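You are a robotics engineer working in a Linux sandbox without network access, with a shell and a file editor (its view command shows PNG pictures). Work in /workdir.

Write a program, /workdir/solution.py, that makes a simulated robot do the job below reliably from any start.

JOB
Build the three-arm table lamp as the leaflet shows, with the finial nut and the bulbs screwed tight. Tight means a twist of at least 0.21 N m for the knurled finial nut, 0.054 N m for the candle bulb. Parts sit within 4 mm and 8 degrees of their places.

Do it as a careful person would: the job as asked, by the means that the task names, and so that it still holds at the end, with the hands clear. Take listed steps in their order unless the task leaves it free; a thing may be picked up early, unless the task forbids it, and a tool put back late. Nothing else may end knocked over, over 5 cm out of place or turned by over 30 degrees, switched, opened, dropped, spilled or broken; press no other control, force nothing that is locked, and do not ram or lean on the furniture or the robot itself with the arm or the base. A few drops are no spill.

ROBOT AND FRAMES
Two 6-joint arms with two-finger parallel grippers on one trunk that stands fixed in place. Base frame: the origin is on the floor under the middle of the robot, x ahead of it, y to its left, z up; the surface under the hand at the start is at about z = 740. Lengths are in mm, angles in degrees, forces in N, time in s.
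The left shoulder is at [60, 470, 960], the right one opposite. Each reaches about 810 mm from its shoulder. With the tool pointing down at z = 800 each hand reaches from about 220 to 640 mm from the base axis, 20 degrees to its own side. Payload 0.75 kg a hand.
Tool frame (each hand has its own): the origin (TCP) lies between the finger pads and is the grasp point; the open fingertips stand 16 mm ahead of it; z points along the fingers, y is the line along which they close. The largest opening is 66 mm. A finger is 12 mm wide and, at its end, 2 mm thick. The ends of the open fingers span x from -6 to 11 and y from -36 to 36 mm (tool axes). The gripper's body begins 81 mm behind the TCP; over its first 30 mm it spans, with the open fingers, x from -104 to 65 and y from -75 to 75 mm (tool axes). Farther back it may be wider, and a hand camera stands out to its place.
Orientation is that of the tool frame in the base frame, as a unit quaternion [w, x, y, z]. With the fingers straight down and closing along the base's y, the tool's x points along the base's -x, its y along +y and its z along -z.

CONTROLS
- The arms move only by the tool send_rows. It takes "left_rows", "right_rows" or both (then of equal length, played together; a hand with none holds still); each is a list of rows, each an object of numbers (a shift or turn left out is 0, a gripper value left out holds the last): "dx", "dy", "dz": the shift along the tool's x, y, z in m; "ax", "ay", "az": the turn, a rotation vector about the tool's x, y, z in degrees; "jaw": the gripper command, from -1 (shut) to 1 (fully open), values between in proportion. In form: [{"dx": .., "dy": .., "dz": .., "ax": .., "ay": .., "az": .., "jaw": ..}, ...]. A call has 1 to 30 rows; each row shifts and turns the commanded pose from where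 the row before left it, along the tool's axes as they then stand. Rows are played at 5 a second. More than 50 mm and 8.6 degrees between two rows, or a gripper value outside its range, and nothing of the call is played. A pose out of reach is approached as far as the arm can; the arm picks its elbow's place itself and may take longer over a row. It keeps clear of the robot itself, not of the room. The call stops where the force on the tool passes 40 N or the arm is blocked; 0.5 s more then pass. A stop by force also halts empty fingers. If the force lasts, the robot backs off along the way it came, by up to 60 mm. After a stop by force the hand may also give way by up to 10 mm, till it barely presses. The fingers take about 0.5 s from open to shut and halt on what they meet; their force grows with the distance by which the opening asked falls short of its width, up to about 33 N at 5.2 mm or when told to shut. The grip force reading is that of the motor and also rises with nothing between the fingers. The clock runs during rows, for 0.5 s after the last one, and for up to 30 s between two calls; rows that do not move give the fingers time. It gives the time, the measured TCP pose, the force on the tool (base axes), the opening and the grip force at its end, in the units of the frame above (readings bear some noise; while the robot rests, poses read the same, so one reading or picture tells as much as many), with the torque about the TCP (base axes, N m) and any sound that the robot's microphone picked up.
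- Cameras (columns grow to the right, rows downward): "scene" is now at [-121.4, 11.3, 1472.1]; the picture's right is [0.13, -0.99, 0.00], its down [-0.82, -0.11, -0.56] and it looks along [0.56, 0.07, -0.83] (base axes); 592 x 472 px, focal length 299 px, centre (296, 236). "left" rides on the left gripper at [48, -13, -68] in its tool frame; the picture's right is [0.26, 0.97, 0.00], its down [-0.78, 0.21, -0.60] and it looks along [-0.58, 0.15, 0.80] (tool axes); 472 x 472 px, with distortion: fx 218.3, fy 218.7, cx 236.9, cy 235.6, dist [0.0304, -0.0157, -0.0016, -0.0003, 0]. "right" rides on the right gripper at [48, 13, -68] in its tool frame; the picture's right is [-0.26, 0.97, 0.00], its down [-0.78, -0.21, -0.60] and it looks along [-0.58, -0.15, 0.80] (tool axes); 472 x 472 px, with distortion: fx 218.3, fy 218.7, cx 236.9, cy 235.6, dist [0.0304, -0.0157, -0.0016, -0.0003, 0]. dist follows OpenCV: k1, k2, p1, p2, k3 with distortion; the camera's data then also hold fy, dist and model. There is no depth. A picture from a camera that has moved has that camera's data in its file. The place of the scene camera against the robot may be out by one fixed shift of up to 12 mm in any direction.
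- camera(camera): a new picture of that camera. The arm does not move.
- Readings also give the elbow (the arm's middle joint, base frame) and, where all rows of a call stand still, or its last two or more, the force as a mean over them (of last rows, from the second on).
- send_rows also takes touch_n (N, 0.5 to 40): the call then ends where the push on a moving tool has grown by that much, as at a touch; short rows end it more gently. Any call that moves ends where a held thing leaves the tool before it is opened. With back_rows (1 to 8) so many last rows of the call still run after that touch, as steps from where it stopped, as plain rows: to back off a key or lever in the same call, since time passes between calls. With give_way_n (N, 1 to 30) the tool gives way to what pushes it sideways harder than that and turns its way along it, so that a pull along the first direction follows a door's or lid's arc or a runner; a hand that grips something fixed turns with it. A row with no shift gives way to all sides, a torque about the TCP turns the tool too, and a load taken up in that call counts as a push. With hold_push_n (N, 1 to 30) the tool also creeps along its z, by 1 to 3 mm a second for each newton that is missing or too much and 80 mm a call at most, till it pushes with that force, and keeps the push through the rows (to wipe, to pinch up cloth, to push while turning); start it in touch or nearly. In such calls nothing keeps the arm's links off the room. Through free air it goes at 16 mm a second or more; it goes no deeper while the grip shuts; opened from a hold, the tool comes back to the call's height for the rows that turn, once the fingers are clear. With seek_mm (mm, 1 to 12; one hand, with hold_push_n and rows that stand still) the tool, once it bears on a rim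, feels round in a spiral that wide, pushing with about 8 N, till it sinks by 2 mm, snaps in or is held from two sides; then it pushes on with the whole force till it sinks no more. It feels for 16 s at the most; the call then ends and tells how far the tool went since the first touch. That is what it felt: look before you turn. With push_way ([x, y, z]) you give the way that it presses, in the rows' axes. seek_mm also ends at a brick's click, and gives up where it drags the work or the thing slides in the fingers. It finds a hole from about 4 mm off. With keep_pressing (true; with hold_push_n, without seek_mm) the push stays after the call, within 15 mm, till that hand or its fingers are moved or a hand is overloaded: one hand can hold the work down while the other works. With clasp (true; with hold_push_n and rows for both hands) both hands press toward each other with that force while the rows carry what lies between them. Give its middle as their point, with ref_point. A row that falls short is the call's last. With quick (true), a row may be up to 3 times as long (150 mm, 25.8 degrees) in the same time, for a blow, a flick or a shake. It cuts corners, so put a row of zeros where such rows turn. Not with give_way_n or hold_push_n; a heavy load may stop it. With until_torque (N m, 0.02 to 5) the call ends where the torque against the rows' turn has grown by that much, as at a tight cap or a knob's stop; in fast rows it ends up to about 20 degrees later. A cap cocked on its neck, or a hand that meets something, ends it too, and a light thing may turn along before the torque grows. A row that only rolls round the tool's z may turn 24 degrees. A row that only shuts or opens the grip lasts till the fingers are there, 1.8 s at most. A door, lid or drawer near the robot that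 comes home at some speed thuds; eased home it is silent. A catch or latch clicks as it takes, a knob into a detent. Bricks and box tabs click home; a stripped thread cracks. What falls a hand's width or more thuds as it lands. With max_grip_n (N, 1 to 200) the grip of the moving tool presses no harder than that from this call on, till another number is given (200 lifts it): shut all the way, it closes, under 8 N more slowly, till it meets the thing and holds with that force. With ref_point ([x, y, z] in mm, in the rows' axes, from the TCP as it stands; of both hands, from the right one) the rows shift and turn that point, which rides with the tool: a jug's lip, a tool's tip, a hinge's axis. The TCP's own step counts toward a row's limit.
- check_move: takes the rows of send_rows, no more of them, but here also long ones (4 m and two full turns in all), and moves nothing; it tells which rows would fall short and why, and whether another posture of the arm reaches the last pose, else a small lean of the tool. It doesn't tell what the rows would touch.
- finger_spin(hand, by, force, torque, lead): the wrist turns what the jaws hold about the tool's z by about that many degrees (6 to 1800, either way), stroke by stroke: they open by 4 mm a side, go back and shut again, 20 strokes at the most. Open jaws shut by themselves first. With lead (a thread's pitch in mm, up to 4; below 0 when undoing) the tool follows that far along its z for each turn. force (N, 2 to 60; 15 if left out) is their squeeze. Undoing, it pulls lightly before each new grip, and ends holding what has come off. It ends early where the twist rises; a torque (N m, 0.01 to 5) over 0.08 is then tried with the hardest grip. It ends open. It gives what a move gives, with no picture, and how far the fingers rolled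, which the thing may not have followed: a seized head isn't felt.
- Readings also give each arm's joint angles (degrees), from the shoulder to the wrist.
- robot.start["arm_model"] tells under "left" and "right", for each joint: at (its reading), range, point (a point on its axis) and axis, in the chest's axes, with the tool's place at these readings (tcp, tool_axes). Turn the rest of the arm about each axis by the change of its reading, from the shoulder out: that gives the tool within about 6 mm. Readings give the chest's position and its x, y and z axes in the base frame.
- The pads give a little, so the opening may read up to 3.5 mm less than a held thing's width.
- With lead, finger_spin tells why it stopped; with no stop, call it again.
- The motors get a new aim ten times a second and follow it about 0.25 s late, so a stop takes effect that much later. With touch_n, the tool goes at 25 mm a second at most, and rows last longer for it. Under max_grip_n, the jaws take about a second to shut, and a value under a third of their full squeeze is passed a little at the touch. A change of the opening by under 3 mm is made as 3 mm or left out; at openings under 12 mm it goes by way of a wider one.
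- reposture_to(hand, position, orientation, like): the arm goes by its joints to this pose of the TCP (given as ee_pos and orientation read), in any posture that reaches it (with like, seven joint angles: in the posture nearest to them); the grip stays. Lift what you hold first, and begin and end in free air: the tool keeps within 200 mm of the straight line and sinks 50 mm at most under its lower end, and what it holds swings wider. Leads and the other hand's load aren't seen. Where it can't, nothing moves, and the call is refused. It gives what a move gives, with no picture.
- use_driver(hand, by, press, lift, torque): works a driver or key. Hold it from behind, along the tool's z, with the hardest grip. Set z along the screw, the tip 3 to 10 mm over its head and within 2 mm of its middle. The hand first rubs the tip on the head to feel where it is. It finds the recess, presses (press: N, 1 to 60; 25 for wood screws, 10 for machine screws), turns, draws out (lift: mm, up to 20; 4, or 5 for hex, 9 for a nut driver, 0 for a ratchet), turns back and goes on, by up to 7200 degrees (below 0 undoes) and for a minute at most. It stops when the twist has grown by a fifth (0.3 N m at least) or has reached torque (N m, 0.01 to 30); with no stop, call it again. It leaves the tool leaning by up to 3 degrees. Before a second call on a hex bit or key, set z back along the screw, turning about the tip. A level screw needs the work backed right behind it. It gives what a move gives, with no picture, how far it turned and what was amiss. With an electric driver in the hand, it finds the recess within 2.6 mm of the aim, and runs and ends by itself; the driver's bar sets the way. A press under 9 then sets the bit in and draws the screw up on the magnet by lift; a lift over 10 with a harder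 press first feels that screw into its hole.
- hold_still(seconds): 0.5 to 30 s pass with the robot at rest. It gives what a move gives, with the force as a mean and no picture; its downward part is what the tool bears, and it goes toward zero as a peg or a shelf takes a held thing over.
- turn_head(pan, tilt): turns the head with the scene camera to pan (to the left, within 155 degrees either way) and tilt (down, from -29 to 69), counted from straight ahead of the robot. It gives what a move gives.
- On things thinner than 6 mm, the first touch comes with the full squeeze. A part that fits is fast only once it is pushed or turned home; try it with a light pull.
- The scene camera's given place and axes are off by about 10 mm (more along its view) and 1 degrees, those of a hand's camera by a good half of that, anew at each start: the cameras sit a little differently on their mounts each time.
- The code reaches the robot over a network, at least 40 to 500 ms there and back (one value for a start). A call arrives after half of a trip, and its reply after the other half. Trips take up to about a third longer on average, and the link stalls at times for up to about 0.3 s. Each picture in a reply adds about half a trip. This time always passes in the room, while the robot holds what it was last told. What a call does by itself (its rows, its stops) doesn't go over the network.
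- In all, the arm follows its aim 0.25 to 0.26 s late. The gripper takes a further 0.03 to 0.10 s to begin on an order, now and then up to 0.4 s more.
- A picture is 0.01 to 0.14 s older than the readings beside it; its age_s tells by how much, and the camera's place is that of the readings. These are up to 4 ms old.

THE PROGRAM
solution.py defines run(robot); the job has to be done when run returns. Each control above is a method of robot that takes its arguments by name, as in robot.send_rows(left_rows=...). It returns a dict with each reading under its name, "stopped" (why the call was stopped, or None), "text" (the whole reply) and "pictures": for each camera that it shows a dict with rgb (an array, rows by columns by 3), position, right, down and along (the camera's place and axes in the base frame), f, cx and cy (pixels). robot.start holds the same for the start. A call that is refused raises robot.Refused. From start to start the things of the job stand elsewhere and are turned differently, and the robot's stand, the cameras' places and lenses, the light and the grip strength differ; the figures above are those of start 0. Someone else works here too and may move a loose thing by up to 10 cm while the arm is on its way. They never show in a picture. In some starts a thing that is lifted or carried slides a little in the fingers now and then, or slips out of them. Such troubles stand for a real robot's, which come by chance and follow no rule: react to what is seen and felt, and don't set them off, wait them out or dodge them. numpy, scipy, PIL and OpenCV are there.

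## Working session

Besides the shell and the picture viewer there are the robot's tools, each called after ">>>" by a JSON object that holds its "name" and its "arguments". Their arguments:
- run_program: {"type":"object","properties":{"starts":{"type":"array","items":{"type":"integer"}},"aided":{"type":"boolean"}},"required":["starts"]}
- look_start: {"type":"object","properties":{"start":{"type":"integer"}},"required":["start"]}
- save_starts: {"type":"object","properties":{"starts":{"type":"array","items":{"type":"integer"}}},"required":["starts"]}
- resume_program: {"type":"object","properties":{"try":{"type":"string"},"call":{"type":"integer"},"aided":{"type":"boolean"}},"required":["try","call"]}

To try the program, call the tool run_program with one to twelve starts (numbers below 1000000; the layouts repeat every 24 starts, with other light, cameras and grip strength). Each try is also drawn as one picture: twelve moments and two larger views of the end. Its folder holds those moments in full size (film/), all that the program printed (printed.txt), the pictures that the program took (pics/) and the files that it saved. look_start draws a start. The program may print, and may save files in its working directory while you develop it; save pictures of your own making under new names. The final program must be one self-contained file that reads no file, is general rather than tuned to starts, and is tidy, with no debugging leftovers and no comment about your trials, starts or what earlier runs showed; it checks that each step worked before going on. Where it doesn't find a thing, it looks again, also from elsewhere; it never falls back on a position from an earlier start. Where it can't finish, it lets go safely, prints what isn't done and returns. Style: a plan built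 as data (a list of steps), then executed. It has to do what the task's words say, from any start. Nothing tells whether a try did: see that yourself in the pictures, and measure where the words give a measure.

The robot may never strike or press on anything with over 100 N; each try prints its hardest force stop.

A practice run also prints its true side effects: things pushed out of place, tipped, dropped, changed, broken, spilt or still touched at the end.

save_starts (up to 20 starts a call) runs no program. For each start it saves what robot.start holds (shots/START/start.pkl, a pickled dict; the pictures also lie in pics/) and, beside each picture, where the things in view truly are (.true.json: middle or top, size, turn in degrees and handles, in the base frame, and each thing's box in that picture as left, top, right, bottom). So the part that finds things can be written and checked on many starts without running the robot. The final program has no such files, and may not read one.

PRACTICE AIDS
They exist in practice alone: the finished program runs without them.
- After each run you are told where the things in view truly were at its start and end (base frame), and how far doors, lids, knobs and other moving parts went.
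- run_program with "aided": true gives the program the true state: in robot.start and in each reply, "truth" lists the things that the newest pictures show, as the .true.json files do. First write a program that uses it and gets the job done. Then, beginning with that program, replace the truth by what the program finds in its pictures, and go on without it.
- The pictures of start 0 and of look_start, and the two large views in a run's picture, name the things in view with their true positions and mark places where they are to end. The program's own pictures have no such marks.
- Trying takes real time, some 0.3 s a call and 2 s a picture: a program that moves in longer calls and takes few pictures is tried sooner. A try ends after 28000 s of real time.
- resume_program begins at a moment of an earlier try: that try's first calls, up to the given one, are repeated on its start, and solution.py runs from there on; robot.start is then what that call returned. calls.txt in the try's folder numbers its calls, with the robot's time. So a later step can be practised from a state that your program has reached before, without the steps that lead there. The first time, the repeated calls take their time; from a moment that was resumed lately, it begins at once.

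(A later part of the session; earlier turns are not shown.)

```bash
cd /workdir/dev; cat src/50_hand* src/55_grasp*; cat lg.sh; wc -l ../runs/060_start58/log.txt; grep -n -E "step|At " ../runs/060_start58/log.txt | head -40 | cut -c1-200
```

```text
# ------------------------------------------------------------------ moving a hand

FULL_OPENING = 66.0
ROW_GRAIN = np.array([0.1, 0.1, 0.1, 0.01, 0.01, 0.01])     # the robot rounds its rows
JITTER = np.diag([0.07, 0.09, 0.08, 0.1, 0.1, 0.15]) ** 2 + np.outer(*[[0, 0, 0.2, 0, -0.2, 0]] * 2)   # of a stop


class Hand:
    """Drives one arm.  Its joints sag and stick, so each is aimed a little beyond where it should go."""

    def __init__(self, robot, side):
        self.robot, self.side, self.arm = robot, side, Arm(side)
        self.read(robot.start)
        self.aim = self.motors.copy()
        self.trim = np.zeros(6)                      # from the tool's reading to the camera's, which is finer
        self.way = np.zeros(6)                       # the way each joint last went
        self.lag = np.r_[np.zeros(6), np.ones(7)]    # each joint's offset; its friction and the arm's sag over the usual
        self.doubt = np.diag([0.5] * 6 + [0.25] * 7) ** 2
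        self.view = None                             # its camera's newest picture
        self.load = self.tracing = None              # the part it holds, and how the camera saw it in the fingers
        self.puzzled = False                         # whether that picture didn't tell how the part sits
        self.goal = None                             # where it is putting that part
        self.way_out = None                          # where it can back off to from a tight place

    def read(self, reply):
        w, *vector = reply[self.side + "_orientation"]
        T = shift(reply[self.side + "_ee_pos"])
        T[:3, :3] = Rotation.from_quat([*vector, w]).as_matrix()
        self.motors = self.arm.backward(T)
        self.opening = reply[self.side + "_gripper_width"]
        self.force = np.array(reply[self.side + "_wrist_force"])
        self.twist = np.array(reply[self.side + "_torque"]) @ T[:3, Z]

    @property
    def joints(self):
        return self.motors + self.trim

    @property
    def pose(self):
        return self.arm.tool(self.joints)

    @property
    def camera(self):
        return self.arm.camera(self.joints, self.arm.errors)

    def trailing(self, joints):
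        """The matrix that turns `lag` into how far the joints trail their aims.  The shoulder's grows with stretch."""
        stretch = length((self.arm.links(joints)[2][:3, 3] - self.arm.shoulder)[:2])
        friction = self.way * [0.08, 0.0017 * stretch, 0.3, 0.1, 0.15, 0.15]
        return np.c_[np.eye(6), np.diag(friction), [0, 0.0033 * (310 - stretch), 0, 0, 0, 0]]

    def learn(self):
        """Learns from how far the joints trail at a stop in free air."""
        trailing = self.trailing(self.joints)
        gain = self.doubt @ trailing.T @ inverse(trailing @ self.doubt @ trailing.T + JITTER)
        self.lag += gain @ np.clip(self.aim - self.motors - trailing @ self.lag, -1.5, 1.5)
        self.doubt -= gain @ trailing @ self.doubt

    def unsettle(self, degrees):
        self.doubt += np.diag([degrees] * 6 + [degrees / 10] * 7) ** 2

    def look(self):
        picture = self.robot.camera(camera=self.side)["pictures"][self.side]
        camera = shift(picture["position"])
        camera[:3, :3] = Rotation.from_matrix(np.array([picture[key] for key in ("right", "down", "along")]).T).as_matrix()
        self.trim = self.arm.backward(camera @ inverse(self.arm.given_mount)) - self.motors
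        self.view = View(self.arm, picture, self.joints, self.opening)
        return self.view

    def send(self, aims, opening=None, **options):
        """Plays rows that lead through a list of joint aims, and sets the fingers during the last ones."""
        commands, rows = [self.arm.forward(self.aim)], []
        for pose in self.arm.forward(aims):
            whole = to_step(inverse(commands[-1]) @ pose)
            for left in range(int(max(length(whole[:3]) / 48, length(whole[3:]) / 8.3)) + 1, 0, -1):
                step = np.round(to_step(inverse(commands[-1]) @ pose) / left / ROW_GRAIN) * ROW_GRAIN
                commands.append(commands[-1] @ from_step(step))
                rows.append(dict(zip(("dx", "dy", "dz", "ax", "ay", "az"), map(float, [*step[:3] / 1000, *step[3:]]))))
        if opening is not None:
            rows[max(len(rows) - 4, 0)]["jaw"] = float(min(opening / FULL_OPENING * 2 - 1, 1))
        for first in range(0, len(rows), 30):
            try:
                reply = self.robot.send_rows(**{self.side + "_rows": rows[first:first + 30]}, **options)
            except self.robot.Refused as refusal:
                raise Trouble(f"a move was refused: {refusal}") from refusal
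            self.read(reply)
            if reply["stopped"]:
                self.aim = self.motors.copy()
                raise Trouble(f"the {self.side} hand was stopped: {reply['stopped']}")
            if any("out of reach" in key for key in reply):
                self.aim = self.motors + self.trailing(self.joints) @ self.lag
                raise Trouble(f"the {self.side} hand fell short")
            self.aim = self.arm.backward(commands[:first + 31][-1])

    def follow(self, path, speed=1.0, free=True, opening=None):
        """Goes along a list of joint angles, gently at both ends.  What it misses in free air, it learns from."""
        if np.isnan(path).any():
            raise Trouble(f"the {self.side} hand can't reach there")
        path = np.vstack([self.joints, path])
        poses = self.arm.forward(path)
        steps = to_step(inverse(poses[:-1]) @ poses[1:])
        cost = np.maximum(length(steps[:, :3]) / 34, length(steps[:, 3:]) / 7) / speed + 1e-6
        reach = np.r_[0, np.cumsum(cost)]
        count = int(reach[-1]) + 4
        pace = np.minimum(1, np.minimum(np.arange(1, count + 1) / 2, np.arange(count, 0, -1) ** 2 / 12))
        marks = np.cumsum(pace) / pace.sum() * reach[-1]
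        rows = np.stack([np.interp(marks, reach, column) for column in path.T], 1)
        here, aims = path[0], []
        for row, ahead in zip([path[0], *rows], [rows[2], *rows[1:], rows[-1]]):
            self.way = np.where(np.abs(ahead - here) > 0.015, np.sign(ahead - here), self.way)
            here = np.where(((row - here) * self.way > 0) | (np.abs(row - here) > 1), row, here)
            aims.append(here - self.trim + self.trailing(here) @ self.lag)
        self.unsettle(min(0.025 + 0.03 * reach[-1] * speed, 0.4))
        self.send(np.array(aims + aims[-1:]), opening)
        if free:
            self.learn()

    def trace(self, poses, speed=0.4, free=True):
        self.follow(self.arm.joints_for(poses), speed, free)

    def glide(self, T, speed=0.4, free=True):
        """Goes straight to a pose."""
        step = to_step(inverse(self.pose) @ T)
        count = int(max(length(step[:3]) / 5, length(step[3:]) / 2)) + 1
        self.trace(self.pose @ from_step(np.outer(np.arange(1, count + 1) / count, step)), speed, free)

    def settle(self, T):
        """Goes to a pose close by, and corrects what it misses."""
        for _ in range(3):
            if length((self.pose - T)[:3, 3]) > 1.2:
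                self.glide(T, 0.2, free=False)

    def twirl(self, centre, degrees, rise=0.0, speed=0.8, free=False):
        """Turns about the upright line through a point, rising by so much."""
        shares = np.linspace(0, 1, int(abs(degrees) / 4) + 2)[1:]
        self.trace(shift(0, 0, rise * shares) @ turned_about(centre, degrees * shares) @ self.pose, speed, free)

    def swing(self, corners, opening=None):
        """Goes by the joints through a list of postures."""
        legs = [np.linspace(a, b, 20)[1:] for a, b in zip([self.joints, *corners], corners)]
        self.follow(np.vstack(legs), opening=opening)

    def open(self, opening):
        self.unsettle(0.08)
        self.send(np.tile(self.aim, (3, 1)), opening)

    def shut(self, force):
        self.unsettle(0.08)
        self.send(np.tile(self.aim, (3, 1)), 0, max_grip_n=force)


# ------------------------------------------------------------------ choosing grasps

@dataclass(frozen=True)
class Grip:
    """The fingers take a part at this height on its axis, with their tips so far beyond."""
    height: float
    depth: float
    width: float
    force: float = 200.0
    give: float = 4.0       # how far the arm may press on where the part is held up, without turning it in the fingers
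    base: tuple = (0, 0, 0)     # where that axis begins


GRIPS = dict(stem=Grip(18, 10, 40, give=3), bead=Grip(15, 9, 39.5, give=2.3), hub=Grip(16, 8, 54.8),
             arm=Grip(0, 0, 11), cover=Grip(5, 3.3, 47), nut=Grip(4.9, 3.3, 28), pan=Grip(7, 3.8, 58.4),
             sleeve=Grip(20, 6, 29, 22), bulb=Grip(35, 5.5, 33.5, 16), shade=Grip(46, 8, 54.6, 22),
             socket=Grip(21, 6, 20, base=(SOCKET, 0, 10)))
FINGERTIP = np.array([3.3, 0, 16.3])
GAZE = np.array([-0.6, 0, 0.8])     # the way a hand's camera looks
SPINS = np.arange(0, 360, 10)


def grip_on(part):
    return GRIPS["socket" if part.fallen else part.kind]


@functools.cache
def grasps_with(grip):
    """The tool's poses in a part's frame: a row for each lean of the hand, a column for each turn about the part."""
    leans = np.arange(-135, 136, 7.5)
    if grip is GRIPS["arm"]:
        leans, flips = np.repeat(np.arange(-15, 41, 5), 2), np.tile([0, 180], 12)
        grasps = shift(1.5, 0, 0.3 + 0.085 * np.abs(leans)) @ spin(Y, leans) @ spin(Z, flips) @ spin(X, 180) @ shift(-FINGERTIP)
        return grasps[hand_gap(carried(inverse(grasps), SHAPES["arm"].skin), FULL_OPENING).min(1) > 3, None]
    lowest = 1.6 + grip.depth * np.cos(np.radians(leans)) + 5 * np.abs(np.sin(np.radians(leans)))
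    leans, heights = leans[lowest < grip.height + 3], np.maximum(grip.height, lowest)[lowest < grip.height + 3]
    grasps = shift(0, 0, heights) @ spin(Y, leans) @ spin(X, 180) @ shift(UP * grip.depth - FINGERTIP)
    return shift(grip.base) @ spin(Z, SPINS) @ grasps[:, None]


def grasps_of(part):
    return grasps_with(grip_on(part))


@dataclass
class Goal:
    """Where a part is to go."""
    host: Part
    seat: np.ndarray
    entry: float = 0.0      # how far above its seat it meets the host
    slack: float = 6.0      # from how far above its seat it drops home by itself
    play: float = 1.1       # how far from the middle it still goes on
    press: float = 3.5      # how far below its seat the hand is aimed
    period: float = 10.0    # it may be turned about its axis by any multiple of this
    turn: float = 0.0       # how far it is screwed on before it is let go

    @property
    def pose(self):
        return self.seat if self.host is None else self.host.pose @ self.seat

    def tool(self, part, height, aim=(0, 0, 0)):
        """The tool's pose at which it holds the part so high above here."""
        return shift(aim) @ raised(self.pose, height) @ inverse(part.seat)

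    def offset(self, part):
        """From here to the part."""
        return (part.pose - self.pose)[:3, 3]


def raised(T, height):
    return shift(0, 0, height) @ T


def backed(T, distance):
    return T @ shift(0, 0, -np.asarray(distance, float))


def withdrawn(T, hand):
    """Off an upright part that a hand has gripped from above, leaning toward its shoulder to stay within reach."""
    tips, lean = carried(T, FINGERTIP), 15 * unit(np.cross(UP, hand.arm.shoulder - T[..., :3, 3]))
    return from_step(np.concatenate([tips, lean], -1)) @ shift(-tips) @ backed(T, 55)


def taking(T, lift=45):
    """The poses by which a hand takes a part at T, and how much closer than usual it may come to things in each."""
    return [(backed(T, 65), 0), (backed(T, 30), 0), (raised(T, 5), 0), (T, 5), (raised(T, lift / 2), 0), (raised(T, lift), 0)]


def giving(T, goal):
    """The same for putting it down."""
    poses = [(raised(T, height), 0) for height in (goal.entry + 32, goal.entry + 6, goal.entry / 2 + 5, 5)] + [(T, 5)]
    if goal.turn:
        turns = np.linspace(0, goal.turn, int(abs(goal.turn) / 25) + 2)[1:]
        poses += [(turned_about(goal.pose[:3, 3], turn) @ T, 5) for turn in turns]
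    return poses + [(backed(poses[-1][0], distance), 0) for distance in (20, 50)]


def strain(joints):
    """How awkward postures are: a stretched elbow, a straight wrist, a joint near its end."""
    margin = np.minimum(joints - JOINT_RANGE[0], JOINT_RANGE[1] - joints)
    cost = np.maximum(0, [16, 15, 16, 16, 16, 16] - margin) @ [0.5, 0.5, 1.2, 0.5, 1.2, 0.4]
    return np.nan_to_num(cost + 6 * np.maximum(0, [9, 6, 7, 9, 8, 10] - margin).sum(-1), nan=np.inf)


class Ways:
    """What it costs each hand to go through a row of poses, for a table of grasps."""

    def __init__(self, hands, stops, width, obstacles, lean_cost, shunned, blind_cost=0):
        poses, self.slack = np.stack([pose for pose, _ in stops], -3), np.array([slack for _, slack in stops])
        dislike = lean_cost * angle_between(poses[..., 0, :3, Z], -UP)
        dislike += blind_cost * ramp(angle_between(poses[..., 0, :3, :3] @ GAZE, -UP), 62, 92)
        for T in shunned:
            alike = (length(poses[..., :3, 3] - T[:3, 3]) < 20) & (np.sum(poses[..., :3, :3] * T[:3, :3], (-1, -2)) > 2.8)
            dislike += 12 * alike.any(-1)
        self.width, self.obstacles, self.known = width, obstacles, {}
        self.joints = {hand: hand.arm.joints_for(poses) for hand in hands}
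        self.least = {}
        for hand, joints in self.joints.items():
            jumps = np.abs(np.diff(joints, axis=-2)).max((-1, -2)) > 50
            self.least[hand] = np.where(jumps, np.inf, strain(joints).max(-1) + dislike)

    def costs(self, hand, row):
        """The cost of each grasp in a row of the table, and the opening that suits it."""
        if (hand, row) not in self.known:
            least = self.least[hand][row]
            costs, openings, gaps = np.full(len(least), np.inf), np.zeros(len(least)), np.zeros(len(least))
            for room, extra in ((8, 0), (4, 7), (2, 25)):
                opening = min(self.width + 2 * room, FULL_OPENING)
                tried = np.flatnonzero((least + extra < costs) & (gaps > -room - 4) & (openings != opening))
                if len(tried):
                    each = self.obstacles.gap(hand.arm, self.joints[hand][row, tried].reshape(-1, 6), opening, enough=10)
                    gaps[tried] = (each.reshape(len(tried), -1) + self.slack).min(1)
                    cost = least + extra + np.where(gaps > -2.5, 0.6 * np.maximum(0, 9 - gaps) ** 2, np.inf)
                    openings[cost < costs] = opening
                    costs = np.minimum(costs, cost)
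            self.known[hand, row] = costs, openings
        return self.known[hand, row]


@dataclass
class Transfer:
    """How a hand takes a part and puts it down."""
    cost: float = np.inf
    hand: Hand = None
    grasp: np.ndarray = None
    spin: float = 0.0       # the part's turn about its axis at the goal
    openings: tuple = ()


def best_transfer(grasps, take, give, period, ceiling=np.inf):
    """The cheapest grasp that serves at both ends.  Without a way to take the part, it is in the hand already."""
    spins = SPINS[:grasps.shape[1]]
    mismatch = np.where((spins - spins[:, None]) % period == 0, 0, np.inf)
    rows = [(least.min() + (take.least[hand][row].min() if take else 0), hand, row)
            for hand in give.least for row, least in enumerate(give.least[hand])]
    best = Transfer(ceiling)
    for least, hand, row in sorted(rows, key=lambda entry: entry[0]):
        if least >= best.cost:
            break
        first, first_opening = take.costs(hand, row) if take else (np.where(spins == 0, 0, np.inf), 0 * spins)
        if first.min() < best.cost:
            last, last_opening = give.costs(hand, row)
            total = first[:, None] + last + mismatch
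            a, b = np.unravel_index(total.argmin(), total.shape)
            if total[a, b] < best.cost:
                best = Transfer(total[a, b], hand, grasps[row, a], spins[b] - spins[a], (first_opening[a], last_opening[b]))
    return best if best.hand else Transfer()
#!/bin/bash
# lg.sh RUN from to
awk -v a=$2 -v b=$3 '$1>=a && $1<=b' /workdir/runs/$1/log.txt | sed -E 's/ +/ /g; s/^ //; s/\[ /[/g; s/ [0-9.]+s$//; s/locate_lamp foot/lamp/; s/ true/ T/; s/glide (l|r)[a-z]+/g\1/; s/\.0([] ])/\1/g' | cut -d' ' -f1,3- | cut -c1-170
391 ../runs/060_start58/log.txt
```

```bash
cd /workdir/dev; grep -n -i -E "step|trouble|==" ../runs/060_start58/log.txt | head -40 | cut -c1-160; ls ../runs/060_start58 ../runs/060_start58/views | head -80; tail -120 ../runs/060_start58/log.txt | sed -E 's/ +/ /g; s/^ //; s/\[ /[/g' | cut -c1-150
```

```text
1:   0      0 STEP 0 survey cpu 0
27:  48     91 STEP 1 mount stem cpu 32
88:  95    206 STEP 2 mount bead cpu 37
141: 133    267 STEP 3 draw_foot cpu 39
209: 197    391 STEP 4 make_room cpu 45
210: 197    391 STEP 5 mount hub cpu 46
215: 200    404 TROUBLE the hub isn't where it was
270: 250    489 STEP 6 mount arm 1 cpu 51
284: 261    509 TROUBLE the right hand was stopped: stopped in row 4 (right hand): the held thing left the tool; the commanded pose is now the measured one
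364: 352    744 STEP 7 mount arm 2 cpu 119
382: 364    770 TROUBLE no way to bring the arm to its place
383: 364    770 TROUBLE no way to bring the arm to its place
384: 364    770 TROUBLE no way to bring the arm to its place
385: 364    770 TROUBLE no way to bring the arm to its place
386: 364    770 TROUBLE no way to bring the arm to its place
387: 364    770 TROUBLE no room to put the arm down
388: 364    770 TROUBLE no way to bring the arm to its place
389: 364    770 TROUBLE no room to put the arm down
390: 364    770 STEP 99 (stop)
../runs/060_start58:
calls.txt
crops_1.jpg
crops_2.jpg
crops_3.jpg
crops_5.jpg
crops_6.jpg
crops_7.jpg
film
film.png
fits_0.pkl
fits_1.pkl
fits_2.pkl
fits_3.pkl
fits_4.pkl
fits_5.pkl
fits_6.pkl
fits_7.pkl
log.txt
moves.pkl
pics
printed.txt
solution.py
state_1.pkl
state_2.pkl
state_3.pkl
state_4.pkl
state_5.pkl
state_6.pkl
state_7.pkl
state_98.pkl
views

../runs/060_start58/views:
10.pkl
101.pkl
104.pkl
106.pkl
108.pkl
111.pkl
113.pkl
117.pkl
12.pkl
125.pkl
127.pkl
129.pkl
133.pkl
135.pkl
137.pkl
139.pkl
14.pkl
142.pkl
144.pkl
147.pkl
150.pkl
154.pkl
157.pkl
159.pkl
16.pkl
161.pkl
169.pkl
171.pkl
173.pkl
175.pkl
18.pkl
183.pkl
186.pkl
188.pkl
190.pkl
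197.pkl
2.pkl
20.pkl
200.pkl
203.pkl
205.pkl
207.pkl
209.pkl
211.pkl
213.pkl
215.pkl
251 494 swing left 1 [303.6 475.0 1079.6] [0 -22 109 1 94 -1] miss [-0.3 -1.9 -3.1]
252 499 swing right 1 [475.5 -129.5 878.3] [36 37 70 9 67 122] miss [-3.5 5.2 1.8]
253 499 locate arm [-0.1 -0.0 -0.1 0.1 0.0 -0.2] sup 0.48/0.48 n194 true [478.0 -162.0 800.0] tilt 2 relerr [0.3 -1.0 0.6] 0.0s
254 501 glide right [478.4 -126.7 842.6] miss [-0.6 1.3 0.7] 0.3 F [-3.5 -2.3 0.9] w 26.6
255 501 locate arm [0.2 -0.2 -0.0 0.0 -0.0 -0.1] sup 0.46/0.44 n441 true [478.0 -162.0 800.0] tilt 2 relerr [0.6 -1.2 0.6] 0.1s
256 504 glide right [479.4 -124.5 822.8] miss [0.1 -0.1 0.5] 0.2 F [0.7 0.0 1.8] w 26.6
257 504 locate arm [0.0 0.1 0.2 0.1 -0.0 -0.1] sup 0.43/0.39 n692 true [478.0 -162.0 800.0] tilt 2 relerr [0.6 -1.1 0.7] 0.1s
258 506 glide right [479.1 -120.9 812.6] miss [-0.3 1.4 -0.0] 0.4 F [-4.2 -3.6 1.4] w 26.6
259 507 shut right F [-6.4 -4.6 1.2] w 10.7 32.9
260 507 note_load arm [-0.2 0.3 -0.3 0.6 0.3 -0.2] sup 0.37/0.37 n161 true [478.0 -162.0 800.0] tilt 3 relerr [1.1 -1.3 0.2] 0.0s
260 507 kept arm 0.88 222
261 509 STOPPED stopped in row 4 (right hand): the held thing left the tool; the commanded pose is now the measured one
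261 509 TROUBLE the right hand was stopped: stopped in row 4 (right hand): the held thing left the tool; the commanded pose is now the measured one
261 509 SEARCH arm [479.1 -157.9 808.9]
262 512 swing right 1 [488.7 -177.1 956.2] [23 36 62 29 88 81] miss [-0.8 -1.1 -0.1]
264 515 swing right 1 [436.9 -84.7 938.3] [46 40 52 -1 88 106] miss [0.6 -0.9 -0.7]
266 518 swing right 1 [393.2 -156.1 938.7] [43 22 83 0 75 43] miss [-0.4 1.7 -0.3]
268 522 swing right 1 [437.3 -232.7 939.5] [32 20 86 0 75 -28] miss [0.9 -0.8 0.5]
270 526 swing right 1 [521.1 -230.6 938.4] [27 36 60 0 85 -93] miss [-0.7 1.3 -0.6]
272 557 swing right 1 [302.1 -467.5 1079.9] [-1 -22 108 1 94 -1] miss [-1.1 -0.7 -1.6]
273 564 swing left 1 [446.9 439.5 980.9] [17 -5 119 -35 51 -132] miss [1.0 -3.1 -0.7]
275 568 swing left 1 [520.4 372.5 1014.1] [25 27 69 -32 95 -71] miss [0.6 1.1 3.5]
277 570 swing left 1 [413.6 335.7 1000.9] [36 8 98 -29 85 -69] miss [0.6 0.6 0.3]
279 574 swing left 1 [518.4 262.5 1011.3] [16 43 35 23 114 -49] miss [1.3 -1.0 0.8]
281 579 swing left 1 [368.6 486.2 1006.6] [-25 -4 112 37 85 -5] miss [-4.7 -2.3 -4.4]
283 583 swing left 1 [454.9 173.1 1016.8] [30 22 70 18 82 -7] miss [1.0 0.4 4.5]
285 586 swing left 1 [268.2 265.7 1021.8] [59 -10 112 -20 86 7] miss [0.9 -0.9 -0.2]
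287 590 swing left 1 [408.9 172.2 1008.8] [44 13 84 -8 74 25] miss [-0.4 1.0 -0.3]
289 593 swing left 1 [420.8 159.9 984.4] [26 32 65 37 98 27] miss [0.6 -1.0 0.6]
291 597 swing left 1 [506.8 136.1 998.3] [22 21 88 61 50 77] miss [-1.0 -1.0 -1.7]
293 600 swing left 1 [504.4 126.4 997.7] [24 39 50 41 87 99] miss [1.0 0.3 2.0]
295 603 swing left 1 [420.4 125.4 1000.4] [34 10 96 32 48 138] miss [-0.9 0.5 -0.5]
297 609 swing left 1 [303.7 475.5 1079.0] [0 -22 109 1 94 -1] miss [-0.2 -1.3 -3.7]
298 616 swing right 1 [440.7 -440.9 975.4] [17 -5 119 -35 51 -131] miss [0.7 2.5 0.9]
300 619 swing right 1 [515.2 -371.3 1002.8] [25 27 69 -32 95 -71] miss [-0.1 -0.2 1.0]
302 622 swing right 1 [406.1 -334.5 992.2] [36 8 98 -29 85 -69] miss [0.3 -0.2 -0.4]
304 626 swing right 1 [516.5 -261.3 1015.8] [16 43 36 23 114 -50] miss [-0.7 0.2 -0.2]
306 631 swing right 1 [378.8 -486.0 1018.9] [-26 -4 111 38 85 -5] miss [-1.3 -0.9 -0.5]
308 635 swing right 1 [453.1 -167.7 1019.7] [30 21 70 17 81 -6] miss [-0.1 1.5 2.9]
310 638 swing right 1 [258.8 -264.3 1016.0] [59 -10 112 -20 86 8] miss [0.2 1.6 0.3]
312 641 swing right 1 [404.6 -169.1 1007.6] [44 13 84 -8 74 25] miss [-0.7 0.4 1.1]
314 644 swing right 1 [424.0 -158.8 993.4] [26 32 65 37 98 27] miss [1.5 -1.2 0.4]
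316 649 swing right 1 [515.7 -141.5 1009.9] [22 21 88 61 50 77] miss [-0.4 -0.1 0.1]
318 652 swing right 1 [508.2 -127.7 1005.5] [24 39 51 41 87 99] miss [1.8 -2.2 -0.6]
320 655 swing right 1 [425.7 -123.9 1007.5] [34 10 95 33 48 139] miss [0.8 1.2 0.8]
321 655 FOUND arm [480.8 -161.2 801.2] [0.1 -0.1 1.0] true [480.0 -163.0 800.0] tilt 6 relerr [0.1 -0.5 0.9]
321 655 plan arm loose [480.8 -161.2 801.2] -> [383.1 22.9 878.3] right lean 10 camera down cost 8 [27.0 27.0]
323 690 swing right 1 [486.9 -130.2 879.0] [33 41 63 14 74 -61] miss [-0.1 1.1 0.5]
324 690 locate arm [-0.3 0.1 0.4 0.2 -0.1 -0.1] sup 0.53/0.53 n169 true [480.0 -163.0 800.0] tilt 6 relerr [-0.2 -0.4 -0.5] 0.0s
325 692 glide right [485.3 -124.1 844.7] miss [1.4 -0.6 1.4] 0.4 F [-0.9 -0.7 3.4] w 27.0
326 692 locate arm [0.0 0.2 0.5 0.2 0.0 0.0] sup 0.52/0.51 n313 true [480.0 -163.0 800.0] tilt 6 relerr [-0.2 -0.2 -0.6] 0.1s
327 694 glide right [482.9 -118.7 824.1] miss [0.7 0.1 0.2] 0.4 F [0.0 0.3 2.7] w 27.0
328 694 locate arm [-0.0 -0.0 0.4 0.2 0.3 -0.0] sup 0.51/0.48 n463 true [480.0 -163.0 800.0] tilt 6 relerr [-0.2 -0.2 -0.8] 0.1s
329 697 glide right [479.7 -116.6 812.4] miss [-1.8 -0.1 -1.8] 0.5 F [-1.3 -0.2 1.9] w 27.0
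330 698 shut right F [0.7 -0.5 3.2] w 11.1 33.0
331 698 note_load arm [-0.1 0.3 0.4 0.9 -0.4 -0.5] sup 0.26/0.26 n120 true [478.0 -162.0 800.0] tilt 3 relerr [1.1 -1.1 -1.3] 0.0s
331 698 note_load arm [-0.0 0.6 0.8 3.2 0.4 -0.2] sup 0.40/0.40 n108 true [478.0 -162.0 800.0] tilt 3 relerr [0.1 -1.1 -1.0] 5.1s
331 698 kept arm 0.83 121
332 707 glide right [480.4 -116.2 857.8] miss [-0.3 0.3 0.4] 0.1 F [1.8 -0.4 -4.6] w 11.1
333 707 kept arm 0.72 121
333 707 plan arm held [478.9 -160.2 844.3] -> [383.1 22.9 878.3] right lean 10 camera down cost 15 [0.0 27.0]
334 711 swing right 3 [339.6 43.3 944.7] [59 49 35 6 91 -45] miss [-0.3 -0.5 -2.6]
335 711 kept arm 0.71 121
335 711 locate_lamp foot [0.8 -0.3 -0.3 -0.1 0.4 0.1] sup 0.67/0.67 n394 true [378.0 38.0 829.0] tilt 0 err [1.0 1.8 -0.3] 0.1s
335 711 locate_lamp hub [0.0 -0.0 -0.0 -0.0 -0.1 -0.1] sup 0.65/0.65 n131 true [378.0 39.0 864.0] tilt 0 relerr [-0.2 -1.0 -0.0] 0.0s
336 714 glide right [384.0 21.9 936.2] miss [-0.6 0.4 -6.5] 0.5 F [5.4 7.2 1.0] w 11.1
337 715 glide right [384.9 21.5 932.3] miss [0.3 0.0 4.6] 0.3 F [9.6 11.9 0.8] w 11.1
338 715 kept arm 0.68 121
338 715 examine arm [0.2 -0.0 0.0 0.9 1.1 -0.3] sup 0.66/0.66 n121 true [394.0 -24.0 924.0] tilt 3 relerr [-0.1 -0.2 -0.2] 0.0s
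338 715 note_load arm [0.0 0.0 0.0 -0.1 -0.1 0.0] sup 0.29/0.29 n112 true [394.0 -24.0 924.0] tilt 3 relerr [-0.1 -0.2 -0.3] 0.0s
338 715 note_load arm [-0.1 0.3 0.5 1.1 -0.1 0.3] sup 0.41/0.41 n112 true [394.0 -24.0 924.0] tilt 3 relerr [-0.9 -0.2 -0.8] 5.3s
338 715 kept arm 0.89 136
338 715 locate_lamp foot [-0.1 0.0 -0.3 -0.2 0.4 0.0] sup 0.67/0.67 n851 true [378.0 38.0 829.0] tilt 0 err [0.9 1.8 -0.3] 0.1s
338 715 locate_lamp hub [-0.1 0.0 -0.0 -0.0 0.1 -0.1] sup 0.57/0.45 n227 true [378.0 39.0 864.0] tilt 0 relerr [-0.3 -1.0 -0.0] 0.0s
339 723 glide right [384.7 21.4 923.1] miss [-0.1 0.0 3.3] 0.4 F [1.0 0.4 1.4] w 11.1
340 723 kept arm 0.86 136
340 723 locate_lamp foot [0.1 0.0 -0.5 -0.1 0.4 0.2] sup 0.67/0.66 n849 true [378.0 38.0 829.0] tilt 0 err [0.9 1.8 -0.5] 0.1s
340 723 locate_lamp hub [-0.0 0.1 0.0 0.1 -0.0 -0.1] sup 0.59/0.50 n213 true [378.0 39.0 864.0] tilt 0 relerr [-0.2 -1.0 0.0] 0.0s
341 725 glide right [385.1 22.1 922.6] miss [0.3 0.7 2.7] 0.4 F [1.0 1.3 1.0] w 11.1
342 727 glide right [384.3 22.0 922.7] miss [-0.5 0.6 5.6] 0.4 F [0.2 -0.1 -2.7] w 11.1
343 730 glide right [384.8 21.6 913.8] miss [0.0 0.2 -0.5] 0.2 F [1.3 1.9 1.8] w 11.1
344 731 glide right [384.6 21.4 910.8] miss [-0.2 0.0 -0.7] 0.3 F [1.1 2.1 2.5] w 11.1
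345 733 glide right [384.6 21.5 910.6] miss [-0.3 0.1 1.9] 0.2 F [-2.0 -3.0 0.0] w 11.1
346 735 glide right [384.5 21.6 905.3] miss [-0.3 0.2 -0.6] 0.3 F [1.8 2.5 1.6] w 11.1
346 735 PECK arm [0.0 0.0] [-0.3 0.3 -9.3] True
347 737 glide right [385.1 22.0 893.2] miss [0.6 0.3 2.9] 0.3 F [2.2 1.0 5.3] w 11.1
348 737 kept arm 0.75 136
349 740 glide right [385.1 21.7 893.1] miss [0.1 -0.0 -0.1] 0.1 F [-7.5 -8.9 0.8] w 11.1
351 744 glide right [389.2 13.3 945.6] miss [0.3 0.1 2.8] 0.3 F [1.7 1.8 -3.2] w 27.0
352 744 locate_lamp foot [0.2 -0.3 0.5 -0.0 0.1 0.7] sup 0.54/0.54 n682 true [378.0 38.0 829.0] tilt 0 err [0.7 1.4 0.5] 0.1s
352 744 locate_lamp hub [-0.1 0.2 0.2 0.5 0.2 -0.0] sup 0.34/0.34 n264 true [378.0 38.0 865.0] tilt 3 relerr [-0.2 0.0 -0.8] 0.0s
352 744 find_on_seat arm [1.6 -0.0 -1.3 -0.2 0.6 -0.5] sup 0.36/0.36 n146 true [395.0 -25.0 880.0] tilt 5 relerr [0.4 -0.7 1.9] 0.0s
352 744 STEP 7 mount arm 2 cpu 119
352 744 plan arm loose [574.1 -160.6 801.5] -> [361.2 43.9 878.7] right lean 40 camera up cost 12 [27.0 27.0]
354 752 swing right 1 [574.5 -171.0 862.8] [18 47 64 45 63 88] miss [0.7 0.7 3.6]
355 752 locate arm [-0.1 -0.0 -0.2 0.0 0.1 -0.3] sup 0.50/0.50 n194 true [573.0 -162.0 800.0] tilt 2 relerr [0.4 -0.2 0.2] 0.0s
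356 755 glide right [572.9 -150.0 830.5] miss [-0.9 -1.3 -1.7] 0.3 F [-8.3 -3.8 1.0] w 27.0
357 755 locate arm [0.4 -0.1 -0.5 -0.0 0.0 -0.1] sup 0.51/0.51 n438 true [573.0 -162.0 800.0] tilt 2 relerr [0.7 -0.2 -0.1] 0.1s
358 757 glide right [575.2 -136.1 816.5] miss [1.0 -0.5 -0.3] 0.2 F [-6.1 -2.6 1.8] w 27.0
359 757 locate arm [-0.3 -0.0 -0.5 -0.0 0.0 0.0] sup 0.46/0.38 n677 true [573.0 -162.0 800.0] tilt 2 relerr [0.4 -0.2 -0.1] 0.1s
360 759 glide right [574.9 -128.1 809.3] miss [0.9 0.9 0.0] 0.3 F [-8.0 -3.2 1.2] w 27.0
361 761 shut right F [-6.7 -3.5 2.2] w 10.7 33.1
362 761 note_load arm [0.3 0.7 0.2 0.3 -0.2 -0.5] sup 0.25/0.25 n187 true [575.0 -161.0 800.0] tilt 3 relerr [-0.1 -0.8 0.1] 0.0s
362 761 note_load arm [0.4 0.7 0.2 2.5 0.2 -0.0] sup 0.40/0.40 n159 true [575.0 -161.0 800.0] tilt 3 relerr [0.9 -0.8 -0.2] 5.6s
362 761 kept arm 0.81 214
363 770 glide right [573.8 -128.3 850.8] miss [-0.2 -0.7 -2.8] 0.3 F [2.7 0.8 -4.6] w 10.7
364 770 kept arm 0.22 214
364 770 examine arm [6.2 -0.6 0.9 -1.9 21.9 -0.8] sup 0.53/0.53 n179 true [573.0 -157.0 824.0] tilt 30 relerr [1.3 1.7 4.4] 0.3s
364 770 note_load arm [-1.1 -0.0 -0.0 0.0 1.3 0.1] sup 0.33/0.33 n156 true [573.0 -157.0 824.0] tilt 30 relerr [1.2 1.1 2.7] 0.0s
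364 770 kept arm 0.87 189
364 770 TROUBLE no way to bring the arm to its place
364 770 TROUBLE no way to bring the arm to its place
364 770 TROUBLE no way to bring the arm to its place
364 770 TROUBLE no way to bring the arm to its place
364 770 TROUBLE no way to bring the arm to its place
364 770 TROUBLE no room to put the arm down
364 770 TROUBLE no way to bring the arm to its place
364 770 TROUBLE no room to put the arm down
364 770 STEP 99 (stop)
364 770 END cpu 128
```

```bash
cd /workdir/dev; cat lib.py | head -80; cat v2.py; sed -n 283,302p src/70_job.py; cat tw.sh
```

```text
"""dev loader: executes the source modules into this namespace"""
import glob, os, json, pickle, sys, time
for _f in sorted(glob.glob('/workdir/dev/src/*.py')):
    exec(compile(open(_f).read(), _f, 'exec'), globals())
np.set_printoptions(suppress=True, linewidth=200, precision=2)
from PIL import Image
def cam_of(P):
    T=shift(P['position']); u,_,v=np.linalg.svd(np.array([P['right'],P['down'],P['along']]).T); T[:3,:3]=u@v; return T
def load_views(run,upto=999):
    arms=[Arm('left'),Arm('right')]; V=[]; L=pickle.load(open(f'/workdir/runs/{run}/log.pkl','rb'))
    for i,e in enumerate(L[:upto]):
        if e['name']=='camera' and e['kw']['camera']!='scene':
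            h=e['kw']['camera']; a=arms[h=='right']; P=e['r']['pictures'][h]
            v=View(a,P,a.backward(cam_of(P)@inverse(a.given_mount)),e['last'][h+'_gripper_width']); v.index=i; V.append(v)
    return arms,V
def montage(ims,out,cols=4,scale=1.0):
    ims=[cv2.resize(np.ascontiguousarray(i),None,fx=scale,fy=scale,interpolation=cv2.INTER_AREA if scale<1 else cv2.INTER_CUBIC) for i in ims]
    h=max(i.shape[0] for i in ims); w=max(i.shape[1] for i in ims); W=np.zeros((h*-(-len(ims)//cols),w*cols,3),np.uint8)
    for j,i in enumerate(ims): W[j//cols*h:j//cols*h+i.shape[0],j%cols*w:j%cols*w+i.shape[1]]=i if i.ndim==3 else i[...,None]
    Image.fromarray(W).save(out if out[0]=='/' else '/workdir/dev/'+out)
S7=[0,3,5,6,9,10,13,14,19,20,21,23]
def calibrated(n):
    run=f'007_start{n}'; arms,V=load_views(run,38); E,P=pickle.load(open(f'/workdir/dev/cal_{run}.pkl','rb'))
    for a,e in zip(arms,E): a.errors=e
    for v in V: v.place()
    for a in arms: balance_colours(a,V)
    return arms,V,P
def truth_of(n): return json.load(open(glob.glob(f'/workdir/shots/{n%24}/pics/*scene*.true.json')[0]))['things']
NAMES={'lamp foot':'foot','brass stem':'stem','china bead':'bead','lamp hub':'hub','hub cover':'cover','lamp arm':'arm','drip pan':'pan','candle sleeve':'sleeve','tulip shade':'shade'}
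def ortho(v,T,ur,vr,s=3,gamma=1):
    u,w=np.meshgrid(np.arange(ur[0],ur[1],1/s),np.arange(vr[1],vr[0],-1/s))
    px=v.pixels(carried(T,np.stack([u,w,0*u],-1).reshape(-1,3))).reshape(u.shape+(2,)).astype(np.float32)
    return cv2.remap(np.clip((v.rgb/255.)**gamma*255,0,255).astype(np.uint8),px,None,cv2.INTER_CUBIC)
def draw(v,parts,im,s=1,o=(0,0),col=(255,0,0),others=()):
    L=sight(v,[(p.shape,p.pose) for p in parts],others)
    for p,n in zip(v.pixels(L.points),L.normals):
        q=(p-o+.5)*s-.5; t=n[::-1]*[1,-1]*1.2
        cv2.line(im,tuple(((q-t)*16).astype(int).tolist()),tuple(((q+t)*16).astype(int).tolist()),col,1,cv2.LINE_AA,4)
    return im
def crop(v,parts,size=300,pad=1.25,others=(),gamma=.75,text=''):
    px=v.pixels(np.vstack([p.skin for p in parts])); px=px[(px>-500).all(1)]; px=np.clip(px,-20,492) if len(px) else np.zeros((1,2)); c=(px.min(0)+px.max(0))/2; r=max((px.max(0)-px.min(0)).max()/2*pad,12); s=size/(2*r); o=c-r
    im=cv2.warpAffine(np.clip((v.rgb/255)**gamma*255,0,255).astype(np.uint8),np.array([[s,0,(.5-o[0])*s-.5],[0,s,(.5-o[1])*s-.5]]),(size,size),flags=cv2.INTER_CUBIC)
    im=draw(v,parts,im,s,o,others=others); cv2.putText(im,text,(2,12),0,.42,(0,0,0),3); cv2.putText(im,text,(2,12),0,.42,(255,255,255),1); return im
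def tilt_of(T): return float(angle_between(T[:3,2],UP))
def room_of(n):
    m,leaf,cl,arms=pickle.load(open(f'/workdir/dev/room_{n}.pkl','rb')); mat=Mat.__new__(Mat); mat.__dict__.update(m)
    parts=[Part(k,p) for k,p in pickle.load(open(f'/workdir/dev/found_{n}.pkl','rb'))]
    racks=[carried(shift(*p.pose[:2,3],MAT_TOP)@spin(Z,bearing(p.pose[:3,0])),SHAPES['rack'].skin) for p in parts if p.kind=='arm']
    return Room(mat,parts,np.vstack([leaf,cl,*racks])),arms
COL=dict(foot=(200,200,200),stem=(255,160,0),bead=(0,0,255),hub=(255,255,0),arm=(200,170,0),cover=(255,100,0),nut=(255,0,0),pan=(160,120,0),sleeve=(255,255,255),bulb=(0,255,255),shade=(255,120,200))
def topview(room,s=.45,text='',extra=()):
    im=np.zeros((int(680*s),int(1250*s),3),np.uint8); px=lambda p:(np.clip(((830-p[...,0])*s).astype(int),0,im.shape[0]-1),np.clip(((650-p[...,1])*s).astype(int),0,im.shape[1]-1))
    g=grid_over(*WORK_SPACE,1.5).reshape(-1,3); im[px(g[room.mat.depth(g)>0])]=(20,60,30); im[px(room.fixed)]=(110,110,110)
    for sh in ([60,470],[60,-470]):
        for r in (500,560):
            a=np.linspace(0,6.3,500); im[px(np.c_[sh[0]+r*np.cos(a),sh[1]+r*np.sin(a)])]=(90,90,200)
    for p in sorted(room.parts,key=lambda p:p.middle[2]): im[px(p.skin)]=COL[p.kind]
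    for e in extra: im[px(e)]=(0,255,0)
    cv2.putText(im,text,(2,14),0,.5,(255,255,255),1); return im
def run_arms(run,k=None):
    f=sorted(glob.glob(f'/workdir/runs/{run}/state_*.pkl'))[0] if k is None else f'/workdir/runs/{run}/state_{k}.pkl'
    S=pickle.load(open(f,'rb')); arms={}
    for d,a in S['hands']:
        arms[a['side']]=Arm(a['side']); arms[a['side']].__dict__.update(a)
    return arms
_views={}
def view_of(run,arms,rec):
    n,side,joints,opening,focal,centre,dist=rec
    if (run,n) not in _views:
        f=glob.glob(f'/workdir/runs/{run}/views/{n}.pkl') or glob.glob(f'/workdir/runs/{run}/pics/{n:03d}_{side}.*[gG]'); assert f,(run,n)
        v=View(arms[side],dict(rgb=cv2.imdecode(pickle.load(open(f[0],'rb'))[0],1) if f[0].endswith('pkl') else np.array(Image.open(f[0]).convert('RGB')),f=focal[0],fy=focal[1],cx=centre[0]+.5,cy=centre[1]+.5,dist=dist),joints,opening); v.number=n; _views[run,n]=v
    return _views[run,n]
def records(run,k):
    arms=run_arms(run); R=pickle.load(open(f'/workdir/runs/{run}/fits_{k}.pkl','rb'))
    for r in R:
        try: r['V']=[view_of(run,arms,v) for v in r['views']]
        except AssertionError: r['V']=None
        m=r['axes']@from_step(r['step'])@inverse(r['axes']); r['n']=r['views'][-1][0]
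        r['before']=[Part(k,p) for k,p in r['parts']]; r['after']=[Part(k,m@p) for k,p in r['parts']]; r['O']=[Part(k,p) for k,p in r['others']]
    return R
# v2.py RUN:n ...  : full views with the believed lines of the last fit made in them
import sys
from lib import *
ims=[]
for a in sys.argv[1:]:
    run,n=a.split(':'); n=int(n); run=glob.glob(f'/workdir/runs/{run.replace("_","_start")}')[0].split('/')[-1]
    steps=[int(l.split()[3]) for l in open(f'/workdir/runs/{run}/log.txt') if ' STEP ' in l and int(l.split()[0])<n]
    arms=run_arms(run); d=pickle.load(open(f'/workdir/runs/{run}/views/{n}.pkl','rb')); v=view_of(run,arms,d[1])
    im=np.clip((v.rgb/255)**.8*255,0,255).astype(np.uint8); t=''
    for r in pickle.load(open(f'/workdir/runs/{run}/fits_{steps[-1]}.pkl','rb')):
        if r['views'][-1][0]==n:
            m=r['axes']@from_step(r['step'])@inverse(r['axes']); L=sight(v,[(SHAPES[k],m@p) for k,p in r['parts']],[Part(k,p) for k,p in r['others']])
            for p in v.pixels(L.points).round().astype(int): im[p[1],p[0]]=(255,0,0)
            t+=f" {r['parts'][0][0]} {r['support']:.2f}"
    cv2.putText(im,a+t,(4,16),0,.5,(255,255,0),1); ims.append(im)
montage(ims,'a.png',cols=min(len(ims),3))
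                raise Trouble(f"the {part.kind} sits badly in the fingers")
            self.locate_lamp(views[:1] + views[1:][-1:], carried(goal.pose, UP * goal.entry), goal.host)

        self.travel(hand, hand.arm.joints_for(self.planner.viewpoint(hand, goal, goal.tool(part, goal.entry + 32))))
        measure()
        hand.glide(goal.tool(part, goal.entry + 28))
        hunch = Hunch(part.middle - hand.camera[:3, 3], goal.play)
        for count in range(PECKS):
            hand.way_out, aim = goal.tool(part, goal.entry + 24), hunch.likeliest()
            for above in (13, 5):
                hand.glide(goal.tool(part, goal.entry + above, aim))
                if count % 3 == 0 or above == 13:
                    measure()
            entered = self.peck(hand, goal, aim)
            landing = goal.offset(part) * [1, 1, 0]
            slack = goal.slack * (1 + min(count, 3) / 5)    # the more often it stops short, the likelier the seat is misjudged
            if self.catch_thread(hand, goal) if goal.turn else entered and self.push_home(hand, goal, landing, slack):
                break
            hunch.rule_out(landing)
        else:
#!/bin/bash
# twists of each tightening
for r in "$@"; do echo "== $r"; sed -E 's/ +/ /g; s/^ //' /workdir/runs/$r/log.txt | awk '
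$3=="STEP"{t=($5=="tighten"); if(t) printf "\n%s %s:",$4,$6}
t&&$3=="stroke"{printf " [%s lean %s arc %s]",$5,$7,$9}
t&&$3=="shut"{printf " |"}
t&&$3=="twirl"&&$5<0{v=$11*100; if (v>=9||0) printf " %d:%d",-$5,v; else printf "."}
t&&$3=="TROUBLE"{printf " TROUBLE\n   "}
END{print ""}'; done
```

```bash
cd /workdir/dev; export OPENBLAS_NUM_THREADS=1; ls ../runs/060_start58/views | sort -n | tail -4; grep -n -B6 -A6 "STOPPED" ../runs/060_start61/log.txt | sed -E 's/ +/ /g; s/^ //; s/\[ /[/g' | cut -c1-160 | head -70
```

```text
357.pkl
359.pkl
362.pkl
364.pkl
662- 569 1221 PECK pan [0.0 0.0] [-1.0 0.7 -5.1] True
663- 570 1223 glide left [420.9 -96.5 922.7] miss [0.4 -0.4 2.0] 0.2 F [-2.1 1.7 2.0] w 55.8
664- 571 1223 kept pan 0.29 426
665- 571 1223 examine pan [-3.6 -0.1 2.2 0.4 4.6 0.3] sup 0.89/0.89 n373 true [423.0 -107.0 905.0] tilt 4 relerr [0.3 0.2 -0.8] 0.0s
666- 571 1223 note_load pan [-0.1 -0.0 -0.0 -0.0 0.3 -0.0] sup 0.60/0.60 n188 true [423.0 -107.0 905.0] tilt 4 relerr [0.3 0.2 -0.9] 0.0s
667- 571 1223 kept pan 0.96 296
668: 572 1226 STOPPED stopped in row 4 (left hand): the held thing left the tool; the commanded pose is now the measured one
669- 572 1226 TROUBLE the left hand was stopped: stopped in row 4 (left hand): the held thing left the tool; the commanded pose is now the measured one
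670- 573 1228 glide left [417.6 -92.8 932.2] miss [-4.2 4.3 -34.3] 3.4 F [15.6 -20.1 -13.0] w 19.9
671- 573 1228 SEARCH foot [341.2 -53.3 829.6]
672: 574 1230 STOPPED stopped in row 4 (left hand): the force on the tool passed its limit at 40 N (the readings are from after the stop); the commanded pose is
673- 574 1230 TROUBLE the left hand was stopped: stopped in row 4 (left hand): the force on the tool passed its limit at 40 N (the readings are from after the s
674: 575 1231 STOPPED stopped in row 4 (left hand): the force on the tool passed its limit at 40 N (the readings are from after the stop); the commanded pose is
675- 575 1231 TROUBLE the left hand was stopped: stopped in row 4 (left hand): the force on the tool passed its limit at 40 N (the readings are from after the s
676- 576 1237 swing left 1 [299.2 460.2 1079.5] [-1 -24 110 2 92 -1] miss [-3.4 -4.5 -3.5]
677- 577 1241 swing right 1 [338.5 -181.7 1040.4] [45 8 84 3 89 -42] miss [-2.7 2.1 1.4]
678- 579 1244 swing right 1 [441.0 -226.8 995.0] [25 19 77 19 85 -94] miss [-0.8 0.7 -0.4]
679- 581 1246 swing right 1 [469.8 -274.7 935.5] [12 27 81 32 83 -111] miss [-0.5 2.0 0.6]
680- 582 1246 find_lamp foot [18.9 9.6 -0.9 0.0 -0.0 17.5] sup 0.50/0.53 n2922 true [361.0 -40.0 829.0] tilt 0 err [-0.8 -3.7 -0.3] 0.5s
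```

```bash
cd /workdir/dev; export OPENBLAS_NUM_THREADS=1; grep -n -A22 "def job_of" *.py | head -50; grep -n -A14 '"arm"' src/25_shapes.py | head -70; python3 v2.py 060_58:362 060_58:364
```

```text
lib.py:81:def job_of(run,k):
lib.py-82-    S=pickle.load(open(f'/workdir/runs/{run}/state_{k}.pkl','rb')); src=open('/workdir/dev/wrap.py').read(); G=dict(globals(),Dev=type('Dev',(),{}))
lib.py-83-    exec(src[src.index('def restore'):src.index('real_carry_out,')],G)
lib.py-84-    class R: start={f'{s}_{k}':v for s in('left','right') for k,v in dict(orientation=[0,0,1,0],ee_pos=[300,0,1000],gripper_width=66,torque=[0,0,0],wrist_force=[0,0,0]).items()}
lib.py-85-    job=Job(R); G['restore'](job,S); return job
198:    "arm": Shape(Block(BRASS, (-3.85, -3.85, -19.3), (3.85, 3.85, 0)), Block(BRASS, (-5, -5.5, 0), (11.4, 5.5, 7)),
199-                 Block(BRASS, (-2.5, -2.5, -20.8), (2.5, 2.5, -19.3)),
200-                 Tube(BRASS, 3.3, [(11.4, 3.4), (21.2, 3.2), (29.5, -4.5), (35.6, -17.2), (45, -27.2), (61.3, -29.3),
201-                                   (75, -22.8), (81.4, -10), (82, -2.8)]),
202-                 Lathe(BRASS, bored(0, (4, -2.9), (15.7, 7.2), (15.7, 10)), (SOCKET, 0, 0)),
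203-                 Lathe(BLACK, [(0, 10), (10.2, 10), (10.1, 44.2), (7.1, 44.2), (7.1, 31), (0, 31)], (SOCKET, 0, 0))),
204-    "cover": Shape(Lathe(BRASS, bored(4.2, (23.5, 0), (23.5, 7.8), (18.4, 12.2), (10, 13.6), (5, 14)))),
205-    "nut": Shape(Lathe(BRASS, bored(0, (14.1, 0), (14.1, 11.5), (6.8, 14.5), (9.4, 20.3), (1.5, 32.5)))),
206-    "pan": Shape(Lathe(BRASS, [(11, 0), (25.6, 0), (29.1, 1.5), (29.1, 11.4), (25.8, 11.4), (25.8, 3.3), (11, 3.3)])),
207-    "sleeve": Shape(Lathe(WHITE, bored(11, (14.5, 0), (14.5, 28)))),
208-    "bulb": Shape(Lathe(STEEL, bored(0, (3, 0), (5.8, 3.2), (6, 14.4))),
209-                  Lathe(WHITE, bored(0, (9.2, 14.4), (15.8, 28.3), (16.9, 36.3), (16, 45.5), (11.7, 57.4), (5.9, 66.8),
210-                                     (1.8, 70.4)))),
211-    "shade": Shape(Lathe(PINK, [(20.8, 0), (23.2, 0), (25.1, 11.9), (27.3, 25), (26.8, 57), (28.7, 67.7), (26.5, 67.7),
212-                                (24.5, 57), (25, 25)])),
--
227:    pose = (spin(Y, -4.5) @ spin(X, tilt) if kind == "arm" and tilt else spin(Y, tilt)) @ shift(-shape.middle)
228-    return shift(0, 0, -carried(pose, shape.skin)[:, Z].min()) @ pose
229-
230-
231-@dataclass(eq=False)
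232-class Part:
233-    kind: str
234-    seat: np.ndarray        # its pose on its host
235-    host: object = None     # the part it is mounted on, the hand that holds it, or None if it lies loose
236-    support: float = 0.0    # how well the pictures bore it out when it was found
237-    lost: bool = False
238-    fallen: bool = False    # an arm that has to be taken from its side
239-    twist: float = 0.0      # the most it has been tightened with, in N m
240-    tight: bool = False
241-
--
264:        return view.tool @ self.seat if getattr(self.host, "arm", None) is view.arm else self.pose
265-
266-    def put(self, pose, host):
267-        self.seat, self.host = pose if host is None else inverse(host.pose) @ pose, host
268-
269-    def move(self, motion):
270-        self.put(motion @ self.pose, self.host)
271-
272-    def overlaps(self, other):
273-        """Whether the two could not both be there."""
274-        if length(self.middle - other.middle) > self.shape.reach + other.shape.reach:
275-            return False
276-        return any(np.mean(b.shape.wraps(carried(inverse(b.pose), a.skin[::5]))) > 0.15
277-                   for a, b in ((self, other), (other, self)))
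```

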